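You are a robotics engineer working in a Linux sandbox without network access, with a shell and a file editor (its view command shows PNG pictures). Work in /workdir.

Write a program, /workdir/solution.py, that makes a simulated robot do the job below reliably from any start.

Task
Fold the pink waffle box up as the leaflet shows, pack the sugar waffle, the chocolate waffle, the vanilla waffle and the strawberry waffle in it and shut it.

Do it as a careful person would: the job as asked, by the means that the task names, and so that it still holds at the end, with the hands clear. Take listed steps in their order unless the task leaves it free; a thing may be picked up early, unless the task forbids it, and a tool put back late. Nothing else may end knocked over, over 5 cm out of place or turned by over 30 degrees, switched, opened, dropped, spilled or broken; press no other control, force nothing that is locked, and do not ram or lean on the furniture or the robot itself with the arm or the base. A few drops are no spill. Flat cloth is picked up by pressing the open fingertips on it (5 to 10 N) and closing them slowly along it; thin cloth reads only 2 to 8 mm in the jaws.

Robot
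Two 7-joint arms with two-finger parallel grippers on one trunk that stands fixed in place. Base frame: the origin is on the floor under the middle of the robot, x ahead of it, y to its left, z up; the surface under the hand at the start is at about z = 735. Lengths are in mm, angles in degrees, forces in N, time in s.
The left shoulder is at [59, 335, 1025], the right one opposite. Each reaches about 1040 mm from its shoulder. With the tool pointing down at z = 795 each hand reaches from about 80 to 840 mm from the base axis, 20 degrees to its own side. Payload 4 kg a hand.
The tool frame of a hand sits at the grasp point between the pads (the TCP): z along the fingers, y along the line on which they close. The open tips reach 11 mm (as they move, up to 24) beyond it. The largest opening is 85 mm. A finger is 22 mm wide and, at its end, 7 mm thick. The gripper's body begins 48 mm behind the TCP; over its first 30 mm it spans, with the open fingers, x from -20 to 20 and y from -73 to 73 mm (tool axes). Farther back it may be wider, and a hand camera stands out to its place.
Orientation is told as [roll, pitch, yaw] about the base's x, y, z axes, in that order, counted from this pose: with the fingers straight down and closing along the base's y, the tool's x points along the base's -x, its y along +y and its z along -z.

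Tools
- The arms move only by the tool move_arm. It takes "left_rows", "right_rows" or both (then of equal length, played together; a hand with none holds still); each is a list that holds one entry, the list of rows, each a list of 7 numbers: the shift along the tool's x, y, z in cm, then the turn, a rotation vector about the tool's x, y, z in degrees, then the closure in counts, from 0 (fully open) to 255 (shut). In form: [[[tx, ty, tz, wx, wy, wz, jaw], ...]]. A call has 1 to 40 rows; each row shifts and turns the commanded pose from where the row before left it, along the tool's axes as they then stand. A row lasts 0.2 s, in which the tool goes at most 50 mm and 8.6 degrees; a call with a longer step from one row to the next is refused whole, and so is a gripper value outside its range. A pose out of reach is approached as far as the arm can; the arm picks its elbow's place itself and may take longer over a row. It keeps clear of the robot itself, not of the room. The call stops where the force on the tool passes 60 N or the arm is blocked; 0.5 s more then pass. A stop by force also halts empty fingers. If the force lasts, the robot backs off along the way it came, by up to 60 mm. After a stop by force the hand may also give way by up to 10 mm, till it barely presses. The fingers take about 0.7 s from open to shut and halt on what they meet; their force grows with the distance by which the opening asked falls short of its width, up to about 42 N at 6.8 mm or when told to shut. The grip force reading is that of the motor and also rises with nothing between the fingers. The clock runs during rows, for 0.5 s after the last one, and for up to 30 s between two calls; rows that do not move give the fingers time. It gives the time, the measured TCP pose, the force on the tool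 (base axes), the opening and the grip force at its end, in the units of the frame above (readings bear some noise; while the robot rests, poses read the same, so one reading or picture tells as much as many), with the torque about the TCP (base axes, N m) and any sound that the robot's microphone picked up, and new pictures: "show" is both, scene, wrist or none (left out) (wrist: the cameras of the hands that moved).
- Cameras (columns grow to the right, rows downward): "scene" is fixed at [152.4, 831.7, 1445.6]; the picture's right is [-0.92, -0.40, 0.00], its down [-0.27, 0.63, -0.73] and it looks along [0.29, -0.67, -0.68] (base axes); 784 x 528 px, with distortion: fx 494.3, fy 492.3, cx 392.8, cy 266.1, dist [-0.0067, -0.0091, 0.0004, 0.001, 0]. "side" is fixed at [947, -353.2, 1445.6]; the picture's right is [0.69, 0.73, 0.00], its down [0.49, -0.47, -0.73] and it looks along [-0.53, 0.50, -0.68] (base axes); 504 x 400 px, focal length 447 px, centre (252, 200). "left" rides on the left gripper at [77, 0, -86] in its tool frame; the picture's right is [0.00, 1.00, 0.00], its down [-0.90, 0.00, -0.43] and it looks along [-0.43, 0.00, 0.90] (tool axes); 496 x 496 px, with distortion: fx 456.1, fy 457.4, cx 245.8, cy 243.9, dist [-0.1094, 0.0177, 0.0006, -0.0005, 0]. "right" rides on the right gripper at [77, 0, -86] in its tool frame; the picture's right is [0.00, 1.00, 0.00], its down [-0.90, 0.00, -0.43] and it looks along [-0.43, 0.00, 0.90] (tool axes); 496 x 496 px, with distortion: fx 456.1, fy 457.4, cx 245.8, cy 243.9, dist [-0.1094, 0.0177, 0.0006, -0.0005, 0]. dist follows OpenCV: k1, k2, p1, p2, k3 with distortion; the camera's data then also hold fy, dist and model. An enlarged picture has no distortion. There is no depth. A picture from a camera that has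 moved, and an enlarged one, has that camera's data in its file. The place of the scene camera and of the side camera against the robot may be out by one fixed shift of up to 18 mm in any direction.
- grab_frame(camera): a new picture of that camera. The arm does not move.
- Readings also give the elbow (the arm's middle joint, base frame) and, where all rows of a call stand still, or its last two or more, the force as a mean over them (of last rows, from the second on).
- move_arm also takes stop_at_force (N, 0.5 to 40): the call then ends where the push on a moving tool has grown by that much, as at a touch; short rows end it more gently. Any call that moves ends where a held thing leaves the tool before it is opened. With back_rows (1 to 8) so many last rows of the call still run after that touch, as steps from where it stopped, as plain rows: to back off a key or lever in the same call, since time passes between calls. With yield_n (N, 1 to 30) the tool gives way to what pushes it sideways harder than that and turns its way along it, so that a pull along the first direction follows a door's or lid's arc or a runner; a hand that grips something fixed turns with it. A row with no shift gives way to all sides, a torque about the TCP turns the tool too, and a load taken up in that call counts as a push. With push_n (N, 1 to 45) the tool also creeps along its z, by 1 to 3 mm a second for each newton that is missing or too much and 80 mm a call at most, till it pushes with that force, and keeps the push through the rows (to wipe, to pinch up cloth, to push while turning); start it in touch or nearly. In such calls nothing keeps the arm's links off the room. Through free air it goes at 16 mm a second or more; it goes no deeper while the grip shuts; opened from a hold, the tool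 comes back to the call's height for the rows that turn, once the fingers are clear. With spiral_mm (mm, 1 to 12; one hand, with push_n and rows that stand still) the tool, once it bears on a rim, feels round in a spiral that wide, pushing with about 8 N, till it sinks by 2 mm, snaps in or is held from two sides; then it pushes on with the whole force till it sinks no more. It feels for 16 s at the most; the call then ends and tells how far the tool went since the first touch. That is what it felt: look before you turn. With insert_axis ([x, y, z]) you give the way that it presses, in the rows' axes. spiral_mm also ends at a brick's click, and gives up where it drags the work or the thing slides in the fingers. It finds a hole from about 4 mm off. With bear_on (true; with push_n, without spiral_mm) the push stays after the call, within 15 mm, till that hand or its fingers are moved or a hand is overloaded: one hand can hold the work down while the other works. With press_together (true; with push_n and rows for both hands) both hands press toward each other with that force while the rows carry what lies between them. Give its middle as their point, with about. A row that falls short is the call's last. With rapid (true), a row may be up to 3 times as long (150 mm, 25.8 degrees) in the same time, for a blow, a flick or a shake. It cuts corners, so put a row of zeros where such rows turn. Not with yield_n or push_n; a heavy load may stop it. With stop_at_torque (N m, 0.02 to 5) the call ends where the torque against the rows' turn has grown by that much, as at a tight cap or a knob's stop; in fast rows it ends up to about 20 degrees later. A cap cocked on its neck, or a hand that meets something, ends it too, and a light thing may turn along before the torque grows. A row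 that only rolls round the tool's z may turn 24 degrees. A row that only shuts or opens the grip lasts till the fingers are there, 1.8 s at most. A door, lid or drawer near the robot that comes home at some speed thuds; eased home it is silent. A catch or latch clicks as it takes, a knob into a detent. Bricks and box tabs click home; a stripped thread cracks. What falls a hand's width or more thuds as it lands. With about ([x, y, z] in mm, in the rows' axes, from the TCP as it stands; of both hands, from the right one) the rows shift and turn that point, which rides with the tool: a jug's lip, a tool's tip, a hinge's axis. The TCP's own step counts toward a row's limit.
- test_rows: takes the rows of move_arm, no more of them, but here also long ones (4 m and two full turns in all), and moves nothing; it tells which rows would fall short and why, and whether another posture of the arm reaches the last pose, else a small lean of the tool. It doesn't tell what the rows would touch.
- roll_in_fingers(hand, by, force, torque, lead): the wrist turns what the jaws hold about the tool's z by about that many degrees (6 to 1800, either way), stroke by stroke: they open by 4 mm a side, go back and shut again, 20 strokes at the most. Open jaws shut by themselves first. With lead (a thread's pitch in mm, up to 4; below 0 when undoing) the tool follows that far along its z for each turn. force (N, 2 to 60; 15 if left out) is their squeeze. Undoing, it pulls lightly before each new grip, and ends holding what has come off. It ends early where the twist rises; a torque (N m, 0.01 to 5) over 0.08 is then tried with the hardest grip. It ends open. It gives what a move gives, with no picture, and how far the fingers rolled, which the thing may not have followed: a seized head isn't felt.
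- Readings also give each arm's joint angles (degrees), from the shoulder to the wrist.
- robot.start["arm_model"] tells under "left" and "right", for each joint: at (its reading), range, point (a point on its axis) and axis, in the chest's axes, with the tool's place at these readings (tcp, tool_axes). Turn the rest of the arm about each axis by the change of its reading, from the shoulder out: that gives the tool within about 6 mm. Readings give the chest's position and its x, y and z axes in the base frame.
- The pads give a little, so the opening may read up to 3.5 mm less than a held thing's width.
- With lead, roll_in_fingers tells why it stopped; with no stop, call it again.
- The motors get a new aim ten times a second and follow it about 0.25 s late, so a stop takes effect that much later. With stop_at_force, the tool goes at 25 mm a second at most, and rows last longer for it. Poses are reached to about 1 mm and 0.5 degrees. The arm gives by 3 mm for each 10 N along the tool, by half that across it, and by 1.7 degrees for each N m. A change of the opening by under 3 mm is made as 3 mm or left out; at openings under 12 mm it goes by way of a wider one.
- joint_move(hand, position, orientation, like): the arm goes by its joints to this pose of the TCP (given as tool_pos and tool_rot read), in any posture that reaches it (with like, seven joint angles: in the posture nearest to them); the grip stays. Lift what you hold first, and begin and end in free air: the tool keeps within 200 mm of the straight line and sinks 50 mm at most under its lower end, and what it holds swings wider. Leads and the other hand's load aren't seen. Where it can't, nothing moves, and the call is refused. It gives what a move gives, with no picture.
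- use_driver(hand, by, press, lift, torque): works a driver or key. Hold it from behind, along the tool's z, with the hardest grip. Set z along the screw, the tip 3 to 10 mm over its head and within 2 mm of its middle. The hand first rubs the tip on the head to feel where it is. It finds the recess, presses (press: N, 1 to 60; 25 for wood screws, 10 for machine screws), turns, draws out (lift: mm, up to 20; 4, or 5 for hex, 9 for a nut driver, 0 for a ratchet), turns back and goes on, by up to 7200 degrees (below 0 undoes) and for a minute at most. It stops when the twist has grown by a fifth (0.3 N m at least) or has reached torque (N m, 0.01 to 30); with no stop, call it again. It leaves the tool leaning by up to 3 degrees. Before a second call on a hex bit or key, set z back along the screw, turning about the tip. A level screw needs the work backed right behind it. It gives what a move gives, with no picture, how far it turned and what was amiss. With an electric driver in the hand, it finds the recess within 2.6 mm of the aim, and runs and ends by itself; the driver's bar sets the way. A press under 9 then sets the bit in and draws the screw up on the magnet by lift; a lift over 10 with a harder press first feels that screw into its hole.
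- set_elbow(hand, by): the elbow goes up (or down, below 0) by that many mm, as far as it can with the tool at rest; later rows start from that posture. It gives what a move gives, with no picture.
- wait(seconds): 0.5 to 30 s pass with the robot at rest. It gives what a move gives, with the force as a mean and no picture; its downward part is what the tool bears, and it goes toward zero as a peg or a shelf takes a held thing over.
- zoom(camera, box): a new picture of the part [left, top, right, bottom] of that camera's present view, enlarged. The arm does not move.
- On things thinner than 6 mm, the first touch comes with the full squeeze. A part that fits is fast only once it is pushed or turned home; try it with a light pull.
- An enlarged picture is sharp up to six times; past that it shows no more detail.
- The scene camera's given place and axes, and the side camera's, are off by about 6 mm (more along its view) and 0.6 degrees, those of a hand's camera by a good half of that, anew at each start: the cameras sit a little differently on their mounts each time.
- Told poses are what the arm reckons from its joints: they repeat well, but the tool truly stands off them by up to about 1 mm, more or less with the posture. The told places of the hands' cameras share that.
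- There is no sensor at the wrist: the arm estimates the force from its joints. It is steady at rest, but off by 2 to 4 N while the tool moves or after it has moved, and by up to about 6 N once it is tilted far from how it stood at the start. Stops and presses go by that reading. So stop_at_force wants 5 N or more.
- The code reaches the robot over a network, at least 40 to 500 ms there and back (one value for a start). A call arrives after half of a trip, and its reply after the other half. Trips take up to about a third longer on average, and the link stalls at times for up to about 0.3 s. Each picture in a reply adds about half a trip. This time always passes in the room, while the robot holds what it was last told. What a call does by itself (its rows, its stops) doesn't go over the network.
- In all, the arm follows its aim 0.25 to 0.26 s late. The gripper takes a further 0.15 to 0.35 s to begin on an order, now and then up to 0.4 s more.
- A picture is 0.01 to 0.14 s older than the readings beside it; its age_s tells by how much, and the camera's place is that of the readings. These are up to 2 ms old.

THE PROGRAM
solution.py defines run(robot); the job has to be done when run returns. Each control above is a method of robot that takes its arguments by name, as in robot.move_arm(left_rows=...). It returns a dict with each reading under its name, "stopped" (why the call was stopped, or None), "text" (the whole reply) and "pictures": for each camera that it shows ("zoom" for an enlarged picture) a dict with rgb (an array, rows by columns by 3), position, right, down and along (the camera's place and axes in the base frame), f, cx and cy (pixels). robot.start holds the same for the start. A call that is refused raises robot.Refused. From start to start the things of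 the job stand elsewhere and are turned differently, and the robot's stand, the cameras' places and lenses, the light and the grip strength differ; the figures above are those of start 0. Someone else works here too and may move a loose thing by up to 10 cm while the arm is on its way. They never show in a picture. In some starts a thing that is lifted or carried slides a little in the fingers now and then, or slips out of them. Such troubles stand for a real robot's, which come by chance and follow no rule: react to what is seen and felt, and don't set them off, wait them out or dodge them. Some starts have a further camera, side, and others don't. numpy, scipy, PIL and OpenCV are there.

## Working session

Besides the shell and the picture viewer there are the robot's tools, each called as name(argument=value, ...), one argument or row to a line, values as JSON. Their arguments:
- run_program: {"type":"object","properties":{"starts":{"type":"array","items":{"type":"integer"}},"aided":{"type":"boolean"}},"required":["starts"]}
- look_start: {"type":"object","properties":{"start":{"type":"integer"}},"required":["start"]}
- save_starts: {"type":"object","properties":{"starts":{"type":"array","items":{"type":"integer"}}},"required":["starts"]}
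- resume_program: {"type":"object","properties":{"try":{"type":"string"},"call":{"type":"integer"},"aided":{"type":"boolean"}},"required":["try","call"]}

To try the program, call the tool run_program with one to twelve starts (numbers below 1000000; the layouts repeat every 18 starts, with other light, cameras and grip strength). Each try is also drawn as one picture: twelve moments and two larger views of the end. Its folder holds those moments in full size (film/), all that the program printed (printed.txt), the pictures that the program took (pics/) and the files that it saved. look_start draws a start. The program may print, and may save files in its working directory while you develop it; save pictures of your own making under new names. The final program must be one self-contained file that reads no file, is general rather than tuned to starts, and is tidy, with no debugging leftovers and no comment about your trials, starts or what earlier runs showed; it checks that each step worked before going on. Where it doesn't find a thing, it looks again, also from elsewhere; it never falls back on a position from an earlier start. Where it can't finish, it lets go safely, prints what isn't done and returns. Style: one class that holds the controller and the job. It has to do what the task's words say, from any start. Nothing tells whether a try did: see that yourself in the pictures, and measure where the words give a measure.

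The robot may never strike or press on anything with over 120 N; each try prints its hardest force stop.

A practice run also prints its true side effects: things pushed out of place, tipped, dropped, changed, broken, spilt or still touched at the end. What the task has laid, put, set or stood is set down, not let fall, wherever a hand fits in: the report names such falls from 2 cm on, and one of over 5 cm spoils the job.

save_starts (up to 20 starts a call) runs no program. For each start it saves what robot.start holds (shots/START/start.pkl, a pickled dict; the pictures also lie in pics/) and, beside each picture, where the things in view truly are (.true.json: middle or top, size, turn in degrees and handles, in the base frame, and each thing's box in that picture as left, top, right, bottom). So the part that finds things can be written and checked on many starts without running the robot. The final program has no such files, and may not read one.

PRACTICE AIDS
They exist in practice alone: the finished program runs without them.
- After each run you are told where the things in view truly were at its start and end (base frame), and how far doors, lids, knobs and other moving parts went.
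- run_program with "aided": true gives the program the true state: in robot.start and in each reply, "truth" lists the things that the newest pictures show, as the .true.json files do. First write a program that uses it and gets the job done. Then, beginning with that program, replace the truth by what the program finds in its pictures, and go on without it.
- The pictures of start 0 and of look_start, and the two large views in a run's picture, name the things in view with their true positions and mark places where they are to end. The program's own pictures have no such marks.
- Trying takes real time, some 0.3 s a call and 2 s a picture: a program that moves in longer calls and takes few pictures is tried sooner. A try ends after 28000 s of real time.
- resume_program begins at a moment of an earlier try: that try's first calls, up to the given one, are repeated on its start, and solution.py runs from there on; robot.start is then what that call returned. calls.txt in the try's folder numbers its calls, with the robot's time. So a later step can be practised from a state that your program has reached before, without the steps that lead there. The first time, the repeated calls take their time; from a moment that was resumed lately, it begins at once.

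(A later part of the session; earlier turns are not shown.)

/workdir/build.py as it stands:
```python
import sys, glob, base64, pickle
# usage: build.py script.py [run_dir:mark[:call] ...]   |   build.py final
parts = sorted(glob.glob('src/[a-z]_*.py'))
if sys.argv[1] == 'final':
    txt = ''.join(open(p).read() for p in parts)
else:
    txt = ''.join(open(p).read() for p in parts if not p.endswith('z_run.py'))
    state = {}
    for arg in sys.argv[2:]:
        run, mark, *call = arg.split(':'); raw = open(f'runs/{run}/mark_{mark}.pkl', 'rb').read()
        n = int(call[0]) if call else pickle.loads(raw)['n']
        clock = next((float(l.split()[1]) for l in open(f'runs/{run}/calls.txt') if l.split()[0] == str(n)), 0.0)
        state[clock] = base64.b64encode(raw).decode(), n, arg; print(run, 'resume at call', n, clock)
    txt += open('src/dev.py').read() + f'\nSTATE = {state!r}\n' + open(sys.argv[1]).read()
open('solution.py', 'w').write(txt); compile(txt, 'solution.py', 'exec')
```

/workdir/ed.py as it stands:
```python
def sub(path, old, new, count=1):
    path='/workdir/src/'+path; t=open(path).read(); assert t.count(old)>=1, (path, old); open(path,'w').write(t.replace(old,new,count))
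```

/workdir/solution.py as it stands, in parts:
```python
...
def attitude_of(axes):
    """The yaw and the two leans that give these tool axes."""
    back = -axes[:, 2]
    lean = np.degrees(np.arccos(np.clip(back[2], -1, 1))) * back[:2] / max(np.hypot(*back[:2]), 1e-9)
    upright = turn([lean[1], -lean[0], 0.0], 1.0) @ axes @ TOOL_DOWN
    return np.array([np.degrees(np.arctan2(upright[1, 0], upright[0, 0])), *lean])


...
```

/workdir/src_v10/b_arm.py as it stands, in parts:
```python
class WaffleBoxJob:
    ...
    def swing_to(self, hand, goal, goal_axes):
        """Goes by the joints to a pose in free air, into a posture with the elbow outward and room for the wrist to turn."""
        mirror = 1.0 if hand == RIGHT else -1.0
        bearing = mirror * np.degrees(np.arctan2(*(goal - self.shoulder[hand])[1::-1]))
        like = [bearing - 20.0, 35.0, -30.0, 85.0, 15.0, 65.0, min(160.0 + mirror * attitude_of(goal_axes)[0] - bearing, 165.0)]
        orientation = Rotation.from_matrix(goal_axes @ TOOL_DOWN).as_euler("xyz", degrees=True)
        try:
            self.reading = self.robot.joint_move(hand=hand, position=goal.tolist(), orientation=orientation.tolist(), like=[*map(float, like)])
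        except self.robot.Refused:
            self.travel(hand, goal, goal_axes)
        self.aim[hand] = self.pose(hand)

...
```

```bash
cd /workdir && python3 - <<'E'
from ed import sub
sub('b_arm.py', """        like = [bearing - 20.0, 35.0, -30.0, 85.0, 15.0, 65.0, min(160.0 + mirror * attitude_of(goal_axes)[0] - bearing, 165.0)]
""", """        roll = min(160.0 + mirror * attitude_of(goal_axes)[0] - bearing, 165.0)
        like = [float(bearing) - 20.0, 35.0, -30.0, 85.0, 15.0, 65.0, float(roll)]
""")
sub('b_arm.py', "like=[*map(float, like)])", "like=like)")
E
python3 build.py final && sed -n 480,745p solution.py
```

```text
    def seen(self, view, points):
        """Points of the base frame in the axes of a view's camera."""
        return in_camera(view, self.mounts[view["camera"]], points)

    def agreement(self, views, colour, poses, inside, outside=None):
        """For each pose of a thing: how well its points show in its colour, and those around it as table."""
        score = np.zeros(len(poses))
        for view in views:
            own, wood = view[colour].astype(np.float32), view["wood"].astype(np.float32)
            for points, image in ((inside, own - 2 * wood), (outside, 0.5 * wood - own)):
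                for first in range(0, len(poses) * (points is not None), 5000):
                    pixels = to_pixels(view, self.seen(view, placed(poses[first:first + 5000], points)))
                    score[first:first + 5000] += sample(image, pixels).mean(1)
        return score

    def search(self, views, colour, around, reach, swing, inside, outside=None, step=12.0):
        """The pose of a thing that agrees best with the views, and how well it does."""
        best = np.asarray(around, float)
        for _ in range(3):
            poses = best + grid(steps(reach, step), steps(reach, step), steps(swing, step / 3))
            score = self.agreement(views, colour, poses, inside, outside)
            best = poses[np.argmax(score - 1e-5 * np.linalg.norm(poses - best, axis=1))]
            reach, swing, step = 1.5 * step, step / 2, step / 3
        return best, score.max()

    def patch(self, views, colour, size, height=0.0):
        """The middle of the square of this size, on the table in reach, that shows most of a colour."""
        xs, ys = np.arange(150.0, 900.0, 10.0), np.arange(-600.0, 800.0, 10.0)
        points = grid(xs, ys, [TABLE + height])
        votes = sum(sample(view[colour] - 1.0 * view["wood"], to_pixels(view, self.seen(view, points))) for view in views)
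        votes = cv2.blur(np.maximum(votes, -0.2).reshape(len(xs), len(ys)), (int(size / 10),) * 2)
        return np.array([*points[np.argmax(votes), :2], 0.0])

    def box_points(self, **changes):
        """Points all over the box as it is folded now, or with some angles changed, in the box frame."""
        panels, points, _ = edge_points(24.0)
        middles = np.array([[*outline.mean(0), 0.0] for *_, outline in PANELS.values()])
        return folded({**self.angles, **changes}, panels, points + 0.05 * (middles[panels] - points))

    def box_mask(self, view):
        """The pixels of a view that the box should cover."""
        faces = [np.c_[outline, np.full(len(outline), side * CARD / 2)] @ axes.T + origin
                 for axes, origin, (*_, outline) in zip(*panel_frames(self.angles), PANELS.values()) for side in (-1, 1)]
        return silhouette(view, [self.seen(view, placed(self.box, face)) for face in faces])

    def outline_matches(self, view, reach):
        """Pairs the box's outline, as it should show, with the nearest edges between pink and table.

        Gives the points' panels, their places in them, the outline's normals and the edges' pixels.
        """
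        panels, points, directions = edge_points(5.0)

        def shown(which, local):
            return self.seen(view, placed(self.box, folded(self.angles, which, local)))

        mask = self.box_mask(view)
        middle = shown(panels, points)
        pixels = to_pixels(view, middle)
        normals = (to_pixels(view, shown(panels, points + directions)) - pixels)[:, ::-1] * (1, -1)
        normals /= np.linalg.norm(normals, axis=1, keepdims=True) + 1e-9
        normals *= np.sign(sample(mask, pixels - 4 * normals) - sample(mask, pixels + 4 * normals))[:, None]
        face = np.sign(np.sum((to_pixels(view, shown(panels, points + UP)) - pixels) * normals, 1))
        points = points + face[:, None] * CARD / 2 * UP
        pixels = to_pixels(view, shown(panels, points))
        keep = (middle[:, 2] > 40) & (sample(mask, pixels + 2 * normals) < 0.2) & (sample(mask, pixels - 4 * normals) > 0.8)
        keep &= sample(mask, pixels + 7 * normals) < 0.2

        scale = view["lens"][0, 0] / np.maximum(middle[:, 2], 40.0)
        fringe = (FRINGE * scale + 0.3)[:, None] * normals
        offsets = steps(min(45.0, np.max(scale[keep], initial=1.0) * reach + 2.0), 1.0)
        line = (pixels + fringe)[:, None] + offsets[:, None] * normals[:, None]
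        level = sample(view["yellowness"], line) - 0.33
        inward = (2.5 + 1.5 * scale)[:, None, None] * normals[:, None]
        edge = (level < 0) & (np.roll(level, -1, 1) >= 0) & (np.abs(offsets) < scale[:, None] * reach + 1.0)
        edge &= (sample(view["pink"], line - inward) > 0.9) & (sample(view["wood"], line + 3 * normals[:, None]) > 0.9)
        edge[:, -1] = False
        rows = np.flatnonzero(keep & edge.any(1))
        nearest = np.argmin(np.where(edge, np.abs(offsets + 0.5), np.inf), 1)[rows]
        offset = offsets[nearest] + level[rows, nearest] / (level[rows, nearest] - level[rows, nearest + 1])
        return panels[rows], points[rows], normals[rows], pixels[rows] + offset[:, None] * normals[rows]

    def fit_box(self, views, creases=(), cameras=(), reaches=(12.0, 6.0, 3.0)):
        """Fits the box's pose, the angles of some creases and the mounts of some cameras to its outline.

        Gives the length of outline that agrees.
        """
        def state():
            return np.r_[self.box, [self.angles[name] for name in creases], *[self.mounts[name] for name in cameras]]

        def adopt(values):
            self.box = values[:3].copy()
            self.angles.update(zip(creases, values[3:]))
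            self.mounts.update(zip(cameras, values[3 + len(creases):].reshape(-1, 6).copy()))

        def misses(values):
            adopt(values)
            result = []
            for view, (panels, points, normals, pixels) in zip(views, matches):
                shown = self.seen(view, placed(self.box, folded(self.angles, panels, points)))
                scale = view["lens"][0, 0] / shown[:, 2]
                result.append(np.sum((to_pixels(view, shown) - pixels) * normals, 1) / np.hypot(0.8, 0.7 * scale))
            return np.concatenate(result)

        expected = np.r_[state()[:3 + len(creases)], np.zeros(6 * len(cameras))]
        doubt = np.r_[3.0, 3.0, 1.0, [4.0] * len(creases), *[MOUNT_DOUBT[name in (LEFT, RIGHT)] for name in cameras]]
        for reach in reaches:
            matches = [self.outline_matches(view, reach) for view in views]
            softness = max(1.0, reach / 4)
            fit = least_squares(lambda values: np.r_[soften(misses(values), softness), (values - expected) / doubt],
                                state(), method="lm", diff_step=1e-5, x_scale=doubt, ftol=1e-4)
            agreeing = np.abs(misses(fit.x)) < 1.5
        return 5.0 * agreeing.sum()

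    def true_cameras(self, views):
        """Fits the cameras' mounts to the box's outline: first on the hands, then the fixed ones, which may be far off."""
        near = list(filter(on_hand, views))
        self.box, _ = self.search(near, "pink", self.box, 60.0, 8.0, self.box_points())
        self.fit_box(near, cameras=(LEFT, RIGHT), reaches=(25.0, 12.0))
        for camera in self.mounts.keys() - {LEFT, RIGHT}:
            own = [view for view in views if view["camera"] == camera]
            shown, _ = self.search(own, "pink", self.box, 72.0, 0.0, self.box_points())
            self.mounts[camera][:3] += own[0]["axes"][:, :2] @ (self.box - shown)[:2]
        self.fit_box(views, cameras=list(self.mounts), reaches=(12.0, 12.0, 6.0, 3.0))

    def take(self, *cameras):
        """New views from these cameras, or from all."""
        return [make_view(name, self.robot.grab_frame(camera=name)["pictures"][name], self.casts[name]) for name in cameras or self.mounts]

    def balance(self, views):
        """Learns each camera's colour cast from these views, and gives them back without it."""
        self.casts = {camera: colour_cast([view for view in views if view["camera"] == camera]) for camera in self.casts}
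        return [make_view(view["camera"], view["picture"], self.casts[view["camera"]]) for view in views]

    def track(self, views, colour, pose, inside, outside=None):
        """A thing's pose, which is changed only where another one agrees clearly better with the views."""
        best, score = self.search(views, colour, pose, 120.0, 30.0, inside, outside, step=15.0)
        return best if score > self.agreement(views, colour, pose[None], inside, outside)[0] + 0.25 else pose

    def on_table_colour(self, view):
        """The share of the box's points that a view shows as table, of those that it shows as table or box."""
        pixels = to_pixels(view, self.seen(view, placed(self.box, self.box_points())))
        wood, pink = sample(view["wood"], pixels).sum(), sample(view["pink"], pixels).sum()
        return wood / (wood + pink + 30.0)

    def scan_crease(self, views, crease):
        """Sets a crease to the angle with which the box covers most pink and least table."""
        expected, scores = self.angles[crease], {}
        for angle in np.r_[expected, np.arange(0.0, 125.0, 8.0)]:
            self.angles[crease] = angle
            scores[angle] = -2.0 * abs(angle - expected)
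            for view in views:
                mask = self.box_mask(view).astype(bool)
                area = (np.linalg.norm(view["position"] - self.at(0, 0, 0)) / view["lens"][0, 0]) ** 2
                scores[angle] += min(area, 1.5) * (int(view["pink"][mask].sum()) - int(view["wood"][mask].sum()))
        self.angles[crease] = max(scores, key=scores.get)

    def locate_box(self, views, creases=()):
        """Updates the box's pose and the angles of these creases; tells whether the views bear them out.

        A lid that is nearly shut has no outline of its own, so its angle is told only by what it covers.
        """
        for crease in creases:
            self.scan_crease(views, crease)
        before = self.box
        self.box = self.track(views, "pink", self.box, self.box_points())
        if self.box is not before:
            self.fit_box(views, reaches=(25.0, 12.0))
            for crease in creases:
                self.scan_crease(views, crease)
        raised = [crease for crease in PANELS if crease in (*creases, "floor") and crease != "lid" and self.angles[crease] > 0.0]
        outline = self.fit_box(views, raised)
        return outline > 400.0 and max(map(self.on_table_colour, views)) < 0.3

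    def locate_tray(self, views):
        """Finds the tray, where a hand's camera shows something blue with waffles on it, or follows it if it has been moved."""
        ring = np.vstack([grid(np.linspace(-0.9, 0.9, 10), [-1, 1], [1]), grid([-1, 1], np.linspace(-0.9, 0.9, 10), [1])])
        points = np.vstack([ring * (TRAY - (4, 4, 2)), ring * (TRAY - (12, 12, 7))]), ring * (TRAY + (10, 10, -12))
        if self.tray is not None:
            self.tray = self.track(views, "blue", self.tray, *points)
            return
        for view in filter(on_hand, views):
            middle = view["position"] + view["axes"][2] * (TABLE - view["position"][2]) / view["axes"][2, 2]
            waffles = [pose for pose, *_ in self.find_waffles(view, middle, reach=300.0)]
            if len(waffles) > 1:
                pose, score = self.search(views, "blue", np.mean(waffles, 0), 110.0, 90.0, *points)
                if score > 0.6 and sum(on_tray(pose, waffle) for waffle in waffles) > 1:
                    self.tray = pose
                    return

    def locate_leaflet(self, views):
        """Finds the leaflet, or follows it if it has been moved."""
        across = np.linspace(-1, 1, 13) * (LEAFLET_HALF_WIDTH - 4)
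        face = grid([0.0], across, [3.0, 8.0, 50.0, 110.0])
        beside = grid([0.0], np.array([-1, 1]) * (LEAFLET_HALF_WIDTH + 12), np.arange(5.0, 50.0, 10.0))
        face, beside = (points + LEAFLET_SLOPE * points[:, 2:] * ACROSS for points in (face, beside))
        points = face, np.vstack([beside, grid([-5.0, -20.0], across, [0.0])])
        if self.leaflet is None:
            middle = self.patch(filter(on_hand, views), "white", 200.0)
            pose, _ = self.search(views, "white", middle - (100.0, 0.0, 0.0), 200.0, 45.0, *points, step=18.0)
        else:
            pose = self.track(views, "white", self.leaflet, *points)
        if pose is not self.leaflet:
            pose, score = self.search(views, "white", pose, 120.0, 4.0, *points, step=6.0)
            self.leaflet = pose if score > 0.6 else self.leaflet

    def locate_neighbours(self, views):
        self.locate_tray(views)
        self.locate_leaflet(views)

    def find_waffles(self, view, middle, top=24.0, reach=220.0):
        """The waffles around a point whose tops lie about this high over the table: pose, top and flavour, clearest first.

        They are known by their five by three dark pockets, and told apart by the colour of the ridges.
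        One whose pockets show clearly too large or too small lies higher or lower than that.
        """
        offsets = steps(reach, 1.0)
        pixels = to_pixels(view, self.seen(view, placed((*middle[:2], 0.0), grid(offsets, offsets, [top]))))
        red = sample(view["rgb"][..., 0], pixels).reshape(len(offsets), -1)
        light = np.log(red + 8.0)
        depth = cv2.GaussianBlur(light, (0, 0), 5.0) - cv2.GaussianBlur(light, (0, 0), 1.3)
        contrast = np.sqrt(cv2.GaussianBlur(depth ** 2, (0, 0), 4.0) + 0.07 ** 2)
        depth = cv2.GaussianBlur(np.tanh(2.0 * depth / contrast), (0, 0), 1.0)
        pockets = grid(steps(2, 1.0), steps(1, 1.0), [0.0]) * (*POCKET_PITCH, 0.0)
        ridges = np.vstack([grid(np.arange(-2.5, 3), steps(1, 1.0), [0.0]), grid(steps(2, 1.0), np.arange(-1.5, 2), [0.0])])
        ridges *= (*POCKET_PITCH, 0.0)

        def score(poses, size=1.0):
            values = [sample(depth, placed(poses, size * points)[..., 1::-1] + reach).mean(1) for points in (pockets, ridges)]
            return values[0] - values[1]

        smooth = cv2.GaussianBlur(depth, (0, 0), 2.5)
        spots = np.argwhere((smooth == cv2.dilate(smooth, np.ones((7, 7)))) & (smooth > 0.3)) - reach
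        poses = np.array([(*spot, yaw) for spot in spots for yaw in np.arange(0.0, 180.0, 4.0)]).reshape(-1, 3)
        waffles = []
        for pose in poses[np.argsort(-score(poses))[:200]]:
            for step in (1.0, 0.3):
                near = pose + step * grid(*[steps(3, 1.0)] * 3)
                pose = near[np.argmax(score(near))]
            waffles.append(max((score(pose[None], size)[0], size, *pose) for size in 1.0 + steps(0.13, 0.02)))
        found = []
        for value, size, x, y, yaw in sorted(waffles, reverse=True):
            shown = np.array([middle[0] + x, middle[1] + y, yaw])
            point = np.array([*shown[:2], TABLE + top])
            if abs(size - 1.0) > 0.05:
                point = view["position"] + (point - view["position"]) / size
            pose, height = np.array([*point[:2], yaw]), point[2] - TABLE
            overlaps = any(np.all(np.abs(within(other, placed(pose, pockets))) < WAFFLE, 1).any() for other, *_ in found)
            if value > 1.15 and not overlaps:
                found.append((pose, height, self.flavour(view, placed(shown, size * ridges + top * UP))))
        return found

    def flavour(self, view, ridges):
        pixels = to_pixels(view, self.seen(view, ridges))
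        light, redness, yellowness = (sample(view[name], pixels) for name in ("light", "redness", "yellowness"))
        look = np.array([np.median(light) / np.percentile(light, 85), np.median(redness), np.median(yellowness)])
        return min(FLAVOURS, key=lambda flavour: np.linalg.norm(look - FLAVOURS[flavour]))

    # ---------------------------------------------------------------- folding

    def flap_poses(self, hinge, outward, yaw, opening):
        """Gives a function for the poses of a hand that works on a flap with the sides of its two fingers.

        Its arguments: how far the fingers' near sides stand out from the crease, the height of their tips,
        by how much the first finger is higher than the second, and by how much it is nearer to the crease.
        """
        outward = turn(UP, self.box[2]) @ [*outward, 0.0]
```

```bash
cd /workdir && cat src/e_lid.py src/f_pack.py src/z_run.py
```

```text
    def take_body(self, lean):
        """Takes the box by its far wall, with this lean, to rock its body about the back crease.

        Gives a function for the left hand's pose, of the floor's angle and of how far the hand is raised.
        """
        axes, hinge = self.axes(270, 0, lean), self.at(0, HALF_Y, CARD / 2)
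        place = self.at(HALF_X, 60, 20) - tip_reach(0.0) * axes[:, 2]

        def pose(angle, raised=0.0):
            swing = turn(axes[:, 1], -angle)
            return hinge + swing @ (place - hinge) + raised * UP, swing @ axes

        first = pose(self.angles["floor"])
        self.travel(RIGHT, self.at(-20, -350, 235), self.axes(-90, 0, -35), FULL_OPENING)
        self.approach(LEFT, *first, 30.0)
        self.move(LEFT, [(*first, 0.0)] * 5)
        return pose

    def make_back(self):
        """Folds the back wall against the ears, with the table behind it; the box is left resting on its flat lid.

        The left hand rocks the body up and keeps the crease down, and the right one pushes the floor fully upright.
        """
        pose = self.take_body(-43.0)
        clear, home = (self.tip_at(self.at(0, y, 115), self.axes(-90, 0, -35), FULL_OPENING) for y in (-110.0, HALF_Y - 4.0))
        self.move(LEFT, [pose(*stop) for stop in np.linspace((self.angles["floor"], 0.0), (90.0, -9.0), 24)])
        self.move(RIGHT, [clear])
        self.move(RIGHT, [home], step=10.0)
        self.rest(8.0)
        self.move(RIGHT, [clear], step=20.0)
        self.move(LEFT, [pose(*stop) for stop in np.linspace((90.0, -9.0), (44.0, 0.0), 12)])
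        self.move(LEFT, [(*pose(44.0), 30.0)] * 4 + [pose(44.0, 75.0)])

    def set_upright(self):
        if self.angles["floor"] > 20.0:
            pose = self.take_body(-10.0)
            self.move(LEFT, [pose(angle) for angle in np.linspace(self.angles["floor"], 0.0, 12)])
            self.move(LEFT, [(*pose(0.0), 30.0)] * 4 + [pose(0.0, 75.0)])

    def hold_lid(self, x, y, against, aside):
        """Holds the lid down with the right hand, once the left one has gone aside to this place and yaw."""
        if self.angles["back wall"] > 20.0:
            self.make_back()
            self.check(ON_LID)
        self.travel(LEFT, self.at(*aside[:2], 95), self.axes(aside[2]), 55.0, height=70.0)
        self.hold(RIGHT, x, y, self.axes(-90, 0, -36), against=against)

    def make_wing(self, side):
        middle = LID_Y + 95.0
        self.hold_lid(-62 if side > 0 else 25, middle - 10, (0 if side > 0 else 3, 0), (side * 175, middle, 0))
        self.fold_flap(LEFT, (side * LID_HALF_X, middle), (side, 0), WING, 155.0, 0.0, opening=55.0)

    def make_flap(self):
        """Creases the lid's flap only so far that it still springs against the front wall, which keeps the lid shut."""
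        self.hold_lid(0, 195, (0, 3), (0, 370, 270))
        self.fold_flap(LEFT, (0, LID_Y + LID), (0, 1), FLAP, 103.0, 270.0)

    def lid_pusher(self, angle, gap=0.0):
        """The pose in which the left hand's front finger holds the lid at this angle to the table.

        Up to 90 degrees the back wall swings with the lid. Toward the end the finger comes straight down,
        and the hand's other finger passes behind the back wall, with this gap.
        """
        lean, opening = 33.0, 76.0
        axes = self.axes(180, 0, lean)
        wall, reach = min(angle, 90.0), opening * cos(lean) - 1.0 - gap
        radius = min(140.0, reach / max(-cos(angle), 1e-6))
        contact = np.array([HALF_Y + WALL * cos(wall) + radius * cos(angle) + sin(angle),
                            CARD / 2 + WALL * sin(wall) + radius * sin(angle) - cos(angle)])
        corner = opening / 2 + PAD_THICKNESS * (angle < 180.0 - lean)
        middle = contact + corner * np.array([cos(lean), -sin(lean)])
        return self.at(0, *middle) - tip_reach(opening) * axes[:, 2], axes, opening

    def flap_pusher(self, lid, slope, radius=28.0):
        """The pose in which the right hand's fingertips hold the flap at this slope, with the lid this far open."""
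        lean = 28.0
        axes = self.axes(-90, 0, -lean)
        root = np.array([HALF_Y - LID * cos(lid), CARD / 2 + WALL + LID * sin(lid)])
        contact = root - radius * np.array([cos(slope), sin(slope)]) - [1.0, 0.0]
        middle = contact - PAD_HALF_WIDTH * np.array([cos(lean), sin(lean)])
        return self.at(0, *middle) - tip_reach(FULL_OPENING) * axes[:, 2], axes

    def shut_lid(self):
        """Brings the lid over, tucks its flap in behind the front wall and presses it home."""
        self.hold(RIGHT, 0, -HALF_Y + 1.0, self.axes(-90, 0, -28), push=12.0, level=WALL - 1, height=90.0)
        place, axes, opening = self.lid_pusher(22.0)
        self.travel(LEFT, place + self.along(0, 50, 0), axes, opening, height=190.0)
        self.move(LEFT, [self.lid_pusher(a, 4.0) for a in np.arange(22.0, 123.0, 4.0)])
        self.lift_off(RIGHT)
        self.move(RIGHT, [self.flap_pusher(24.0, 10.0, 75.0)])
        self.move(LEFT, [self.lid_pusher(a, 4.0) for a in np.arange(126.0, 157.0, 3.0)] + [self.lid_pusher(156.0)])
        self.move(RIGHT, [self.flap_pusher(24.0, slope) for slope in np.arange(10.0, 91.0, 5.0)] + [self.flap_pusher(22.0, 88.0, 27.0)])
        for lid, radius in ((20.0, 30.0), (16.0, 30.0), (13.0, 24.0), (10.0, 16.0)):
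            self.move(LEFT, [self.lid_pusher(180.0 - lid)])
            self.move(RIGHT, [self.flap_pusher(lid, 88.0, radius)])
        self.angles["flap"] = 85.0
        self.shift(RIGHT, self.along(0, -70, 30))
        self.move(LEFT, [self.lid_pusher(a) for a in np.arange(172.0, 186.0, 2.0)], stop_at_force=12.0)
        self.rest(6.0)
        self.shift(LEFT, self.along(0, 10, 20), step=5.0)

    # ---------------------------------------------------------------- packing

    def look_down(self, point, height=190.0):
        """A view from the right hand's camera, straight down on a point, or as near to that as the left hand allows."""
        y = min(point[1] - 30.0, self.aim[LEFT][0][1] - 215.0)
        self.travel(RIGHT, np.array([point[0], y, TABLE + height]), attitude(-90, 0, -25), FULL_OPENING)
        return self.take(RIGHT)[0]

    def seek_waffle(self, flavour, places):
        """Looks at these places, then all round the tray, till it finds a waffle; gives its pose and its top's height."""
        around = [self.tray[:2] + offset for offset in ((0, 0), (0, 180), (0, -150), (120, 0), (-80, 0))]
        for place in list(places) + around + [self.box[:2]]:
            view = self.look_down(place, 230.0)
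            for pose, top, kind in self.find_waffles(view, place):
                if kind == flavour:
                    self.locate_tray([view])
                    flat = WAFFLE[2] + (4.0 if on_tray(self.tray, pose) else CARD if self.in_box(pose, 0.0) else 0.0)
                    return pose, top if top > flat + 8.0 else flat
        raise RuntimeError(f"the {flavour} waffle is not to be found")

    def in_box(self, pose, size=WAFFLE):
        """Whether a rectangle of this half size around a pose lies within the walls."""
        corners = within(self.box, placed(pose, grid([-1, 1], [-1, 1], [0]) * size))
        return bool(np.all(np.abs(corners[:, :2]) < (HALF_X, HALF_Y)))

    def waffle_near(self, place, top, leeway):
        """The pose, the top and the flavour of the waffle that the right hand's camera shows this near to a place."""
        for waffle in self.find_waffles(self.take(RIGHT)[0], place, top, reach=90.0):
            if np.linalg.norm(waffle[0][:2] - place[:2]) < leeway:
                return waffle
        raise RuntimeError("the waffle is not where it should be")

    def grip(self):
        """Closes the right hand on a waffle, so that it is held lightly and steadily."""
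        place, axes = self.aim[RIGHT]
        opening = GRIP_OPENING
        for _ in range(6):
            self.move(RIGHT, [(place, axes, 56.0)])
            self.move(RIGHT, [(place, axes, opening)])
            width = self.reading["right_width"]
            self.rest(0.5)
            steady, squeeze = abs(self.reading["right_width"] - width) < 1.0, self.reading["right_gripper_force"]
            if steady and LIGHT_GRIP[0] < squeeze < LIGHT_GRIP[1]:
                self.carrying = True
                return
            opening += -0.8 if steady and squeeze <= LIGHT_GRIP[0] else 0.5
        raise RuntimeError("the fingers get no hold of the waffle")

    def draw_off_wall(self, pose, top):
        """Slides a waffle toward the middle of the box, with the fingertips resting on it."""
        place = np.array([*pose[:2], TABLE + top])
        inward = self.at(0, 0, top) - place
        self.travel(RIGHT, *self.tip_at(place + 35.0 * UP, attitude(-45 + wrap(pose[2] - 45, 180)), 30.0), 30.0, height=70.0)
        self.shift(RIGHT, -37.0 * UP, step=3.0, stop_at_force=6.0)
        self.shift(RIGHT, 25.0 * inward / np.linalg.norm(inward), step=5.0, stop_at_force=8.0)
        self.shift(RIGHT, 50.0 * UP)

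    def pick(self, flavour, pose, top):
        """Takes a waffle by its long sides, as far down as the fingers get; gives how far their tips are below its top."""
        def grasp(tips):
            return self.tip_at(np.array([*pose[:2], TABLE + tips]), attitude(-45 + wrap(pose[2] + 45, 180)), 50.0)

        opening, bite = (61.0, 6.0) if self.in_box(pose, 0.0) else (64.0, 15.0)
        self.travel(RIGHT, *grasp(top + 45.0), opening, height=70.0)
        pose, top, kind = self.waffle_near(pose, top, 25.0)
        if kind != flavour:
            raise RuntimeError(f"the {flavour} waffle is not where it should be")
        if not self.move(RIGHT, [grasp(top + 20.0), grasp(top + 8.0)], stop_at_force=10.0):
            raise RuntimeError(f"the fingers met something over the {flavour} waffle")
        pose, *_ = self.waffle_near(pose, top, 8.0)
        if not self.move(RIGHT, [grasp(top + 6.0), grasp(top - bite)], step=4.0, stop_at_force=7.0):
            self.shift(RIGHT, 2.0 * UP)
            bite = grasp(top)[0][2] - self.aim[RIGHT][0][2]
            if bite < 4.0:
                raise RuntimeError(f"the fingers met something at the {flavour} waffle")
        self.grip()
        return bite

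    def carry(self, x, y):
        """Takes the waffle to just over a place in the box, keeping it as low as the walls allow."""
        height = SHIFTING_HEIGHT if self.in_box((*self.aim[RIGHT][0][:2], 0.0), 0.0) else CARRYING_HEIGHT
        for _ in range(3):
            before = self.box
            self.shift(RIGHT, (TABLE + height + tip_reach(50.0) - self.aim[RIGHT][0][2]) * UP, step=20.0)
            self.travel(RIGHT, *self.tip_at(self.at(x, y, height), self.axes(0), 50.0), height=0.0)
            free = self.shift(RIGHT, (SHIFTING_HEIGHT - height) * UP, stop_at_force=7.0)
            self.locate_box(self.take())
            if free and np.linalg.norm(self.box - before) < 6.0:
                return
            height = CARRYING_HEIGHT
        raise RuntimeError("the way into the box is not free")

    def lay(self, flavour, bite):
        """Carries the waffle over its bed, sees how it sits in the fingers by now, and sets it down."""
        x, y, lean = BEDS[flavour]
        self.carry(x, y)
        pose, top, _ = self.waffle_near(self.aim[RIGHT][0], SHIFTING_HEIGHT + bite, 25.0)
        x -= (pose[:2] - self.aim[RIGHT][0][:2]) @ self.along(1, 0, 0)[:2]
        down = max(LOWEST_HEIGHT, CARD + WAFFLE[2] - (top - SHIFTING_HEIGHT))
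        way = [self.tip_at(self.at(x, y, tips), self.axes(0, 0, lean), 50.0) for tips in (SHIFTING_HEIGHT, down + 20.0, down)]
        self.move(RIGHT, way[:2], step=20.0)
        self.move(RIGHT, way[2:], step=4.0, stop_at_force=7.0)
        self.carrying = False
        self.move(RIGHT, [(*self.aim[RIGHT], 58.0)])
        self.shift(RIGHT, -70.0 * self.aim[RIGHT][1][:, 2])

    def packed(self):
        """The flavours of the waffles that lie flat in their beds."""
        view, flat = self.look_down(self.at(0, 0, 0)), CARD + WAFFLE[2]
        return {flavour for pose, top, flavour in self.find_waffles(view, self.box, flat, reach=130.0)
                if self.in_box(pose) and top < flat + 8.0 and np.linalg.norm(pose[:2] - self.at(*BEDS[flavour])[:2]) < 15.0}

    def pack(self):
        """Packs the waffles one by one. One that is moved or slips, even into the box, is looked for and taken again."""
        tries, places = dict.fromkeys(BEDS, 0), []
        while True:
            packed = self.packed()
            left = [flavour for flavour in BEDS if flavour not in packed]
            if not left:
                return
            flavour = min(left, key=lambda flavour: tries[flavour] // 3)
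            tries[flavour] += 1
            if tries[flavour] > 3:
                raise RuntimeError(f"the {flavour} waffle did not get into the box")
            try:
                pose, top = self.seek_waffle(flavour, places)
                if self.in_box(pose, 0.0) and not self.in_box(pose, FINGER_ROOM):
                    self.draw_off_wall(pose, top)
                    self.check()
                else:
                    self.lay(flavour, self.pick(flavour, pose, top))
                    places = []
            except RuntimeError as trouble:
                places = [self.aim[RIGHT][0][:2]]
                self.recover(trouble)
                self.check()

    def work(self):
        """Does the job; where it can't be finished, lets go and tells what is left to do."""
        undone = ["whole job"]
        try:
            self.survey()
            plan = self.plan()
            for index, step in enumerate(plan):
                undone = [name for name, *_ in plan[index:]]
                self.fold(*step)
            print("The box is folded, packed and shut.")
        except (RuntimeError, self.robot.Refused) as trouble:
            print(f"Giving up: {trouble}. Not done: {', '.join(undone)}.")
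            self.let_go()


def run(robot):
    WaffleBoxJob(robot).work()
```

```bash
cd /workdir && cp solution.py final_v10.py && rm -rf src_v10 && cp -r src src_v10 && grep -c "" solution.py && grep -n "log(\|pickle\|open(\|truth" solution.py | grep -v "np.log"
```

```text
1329
```

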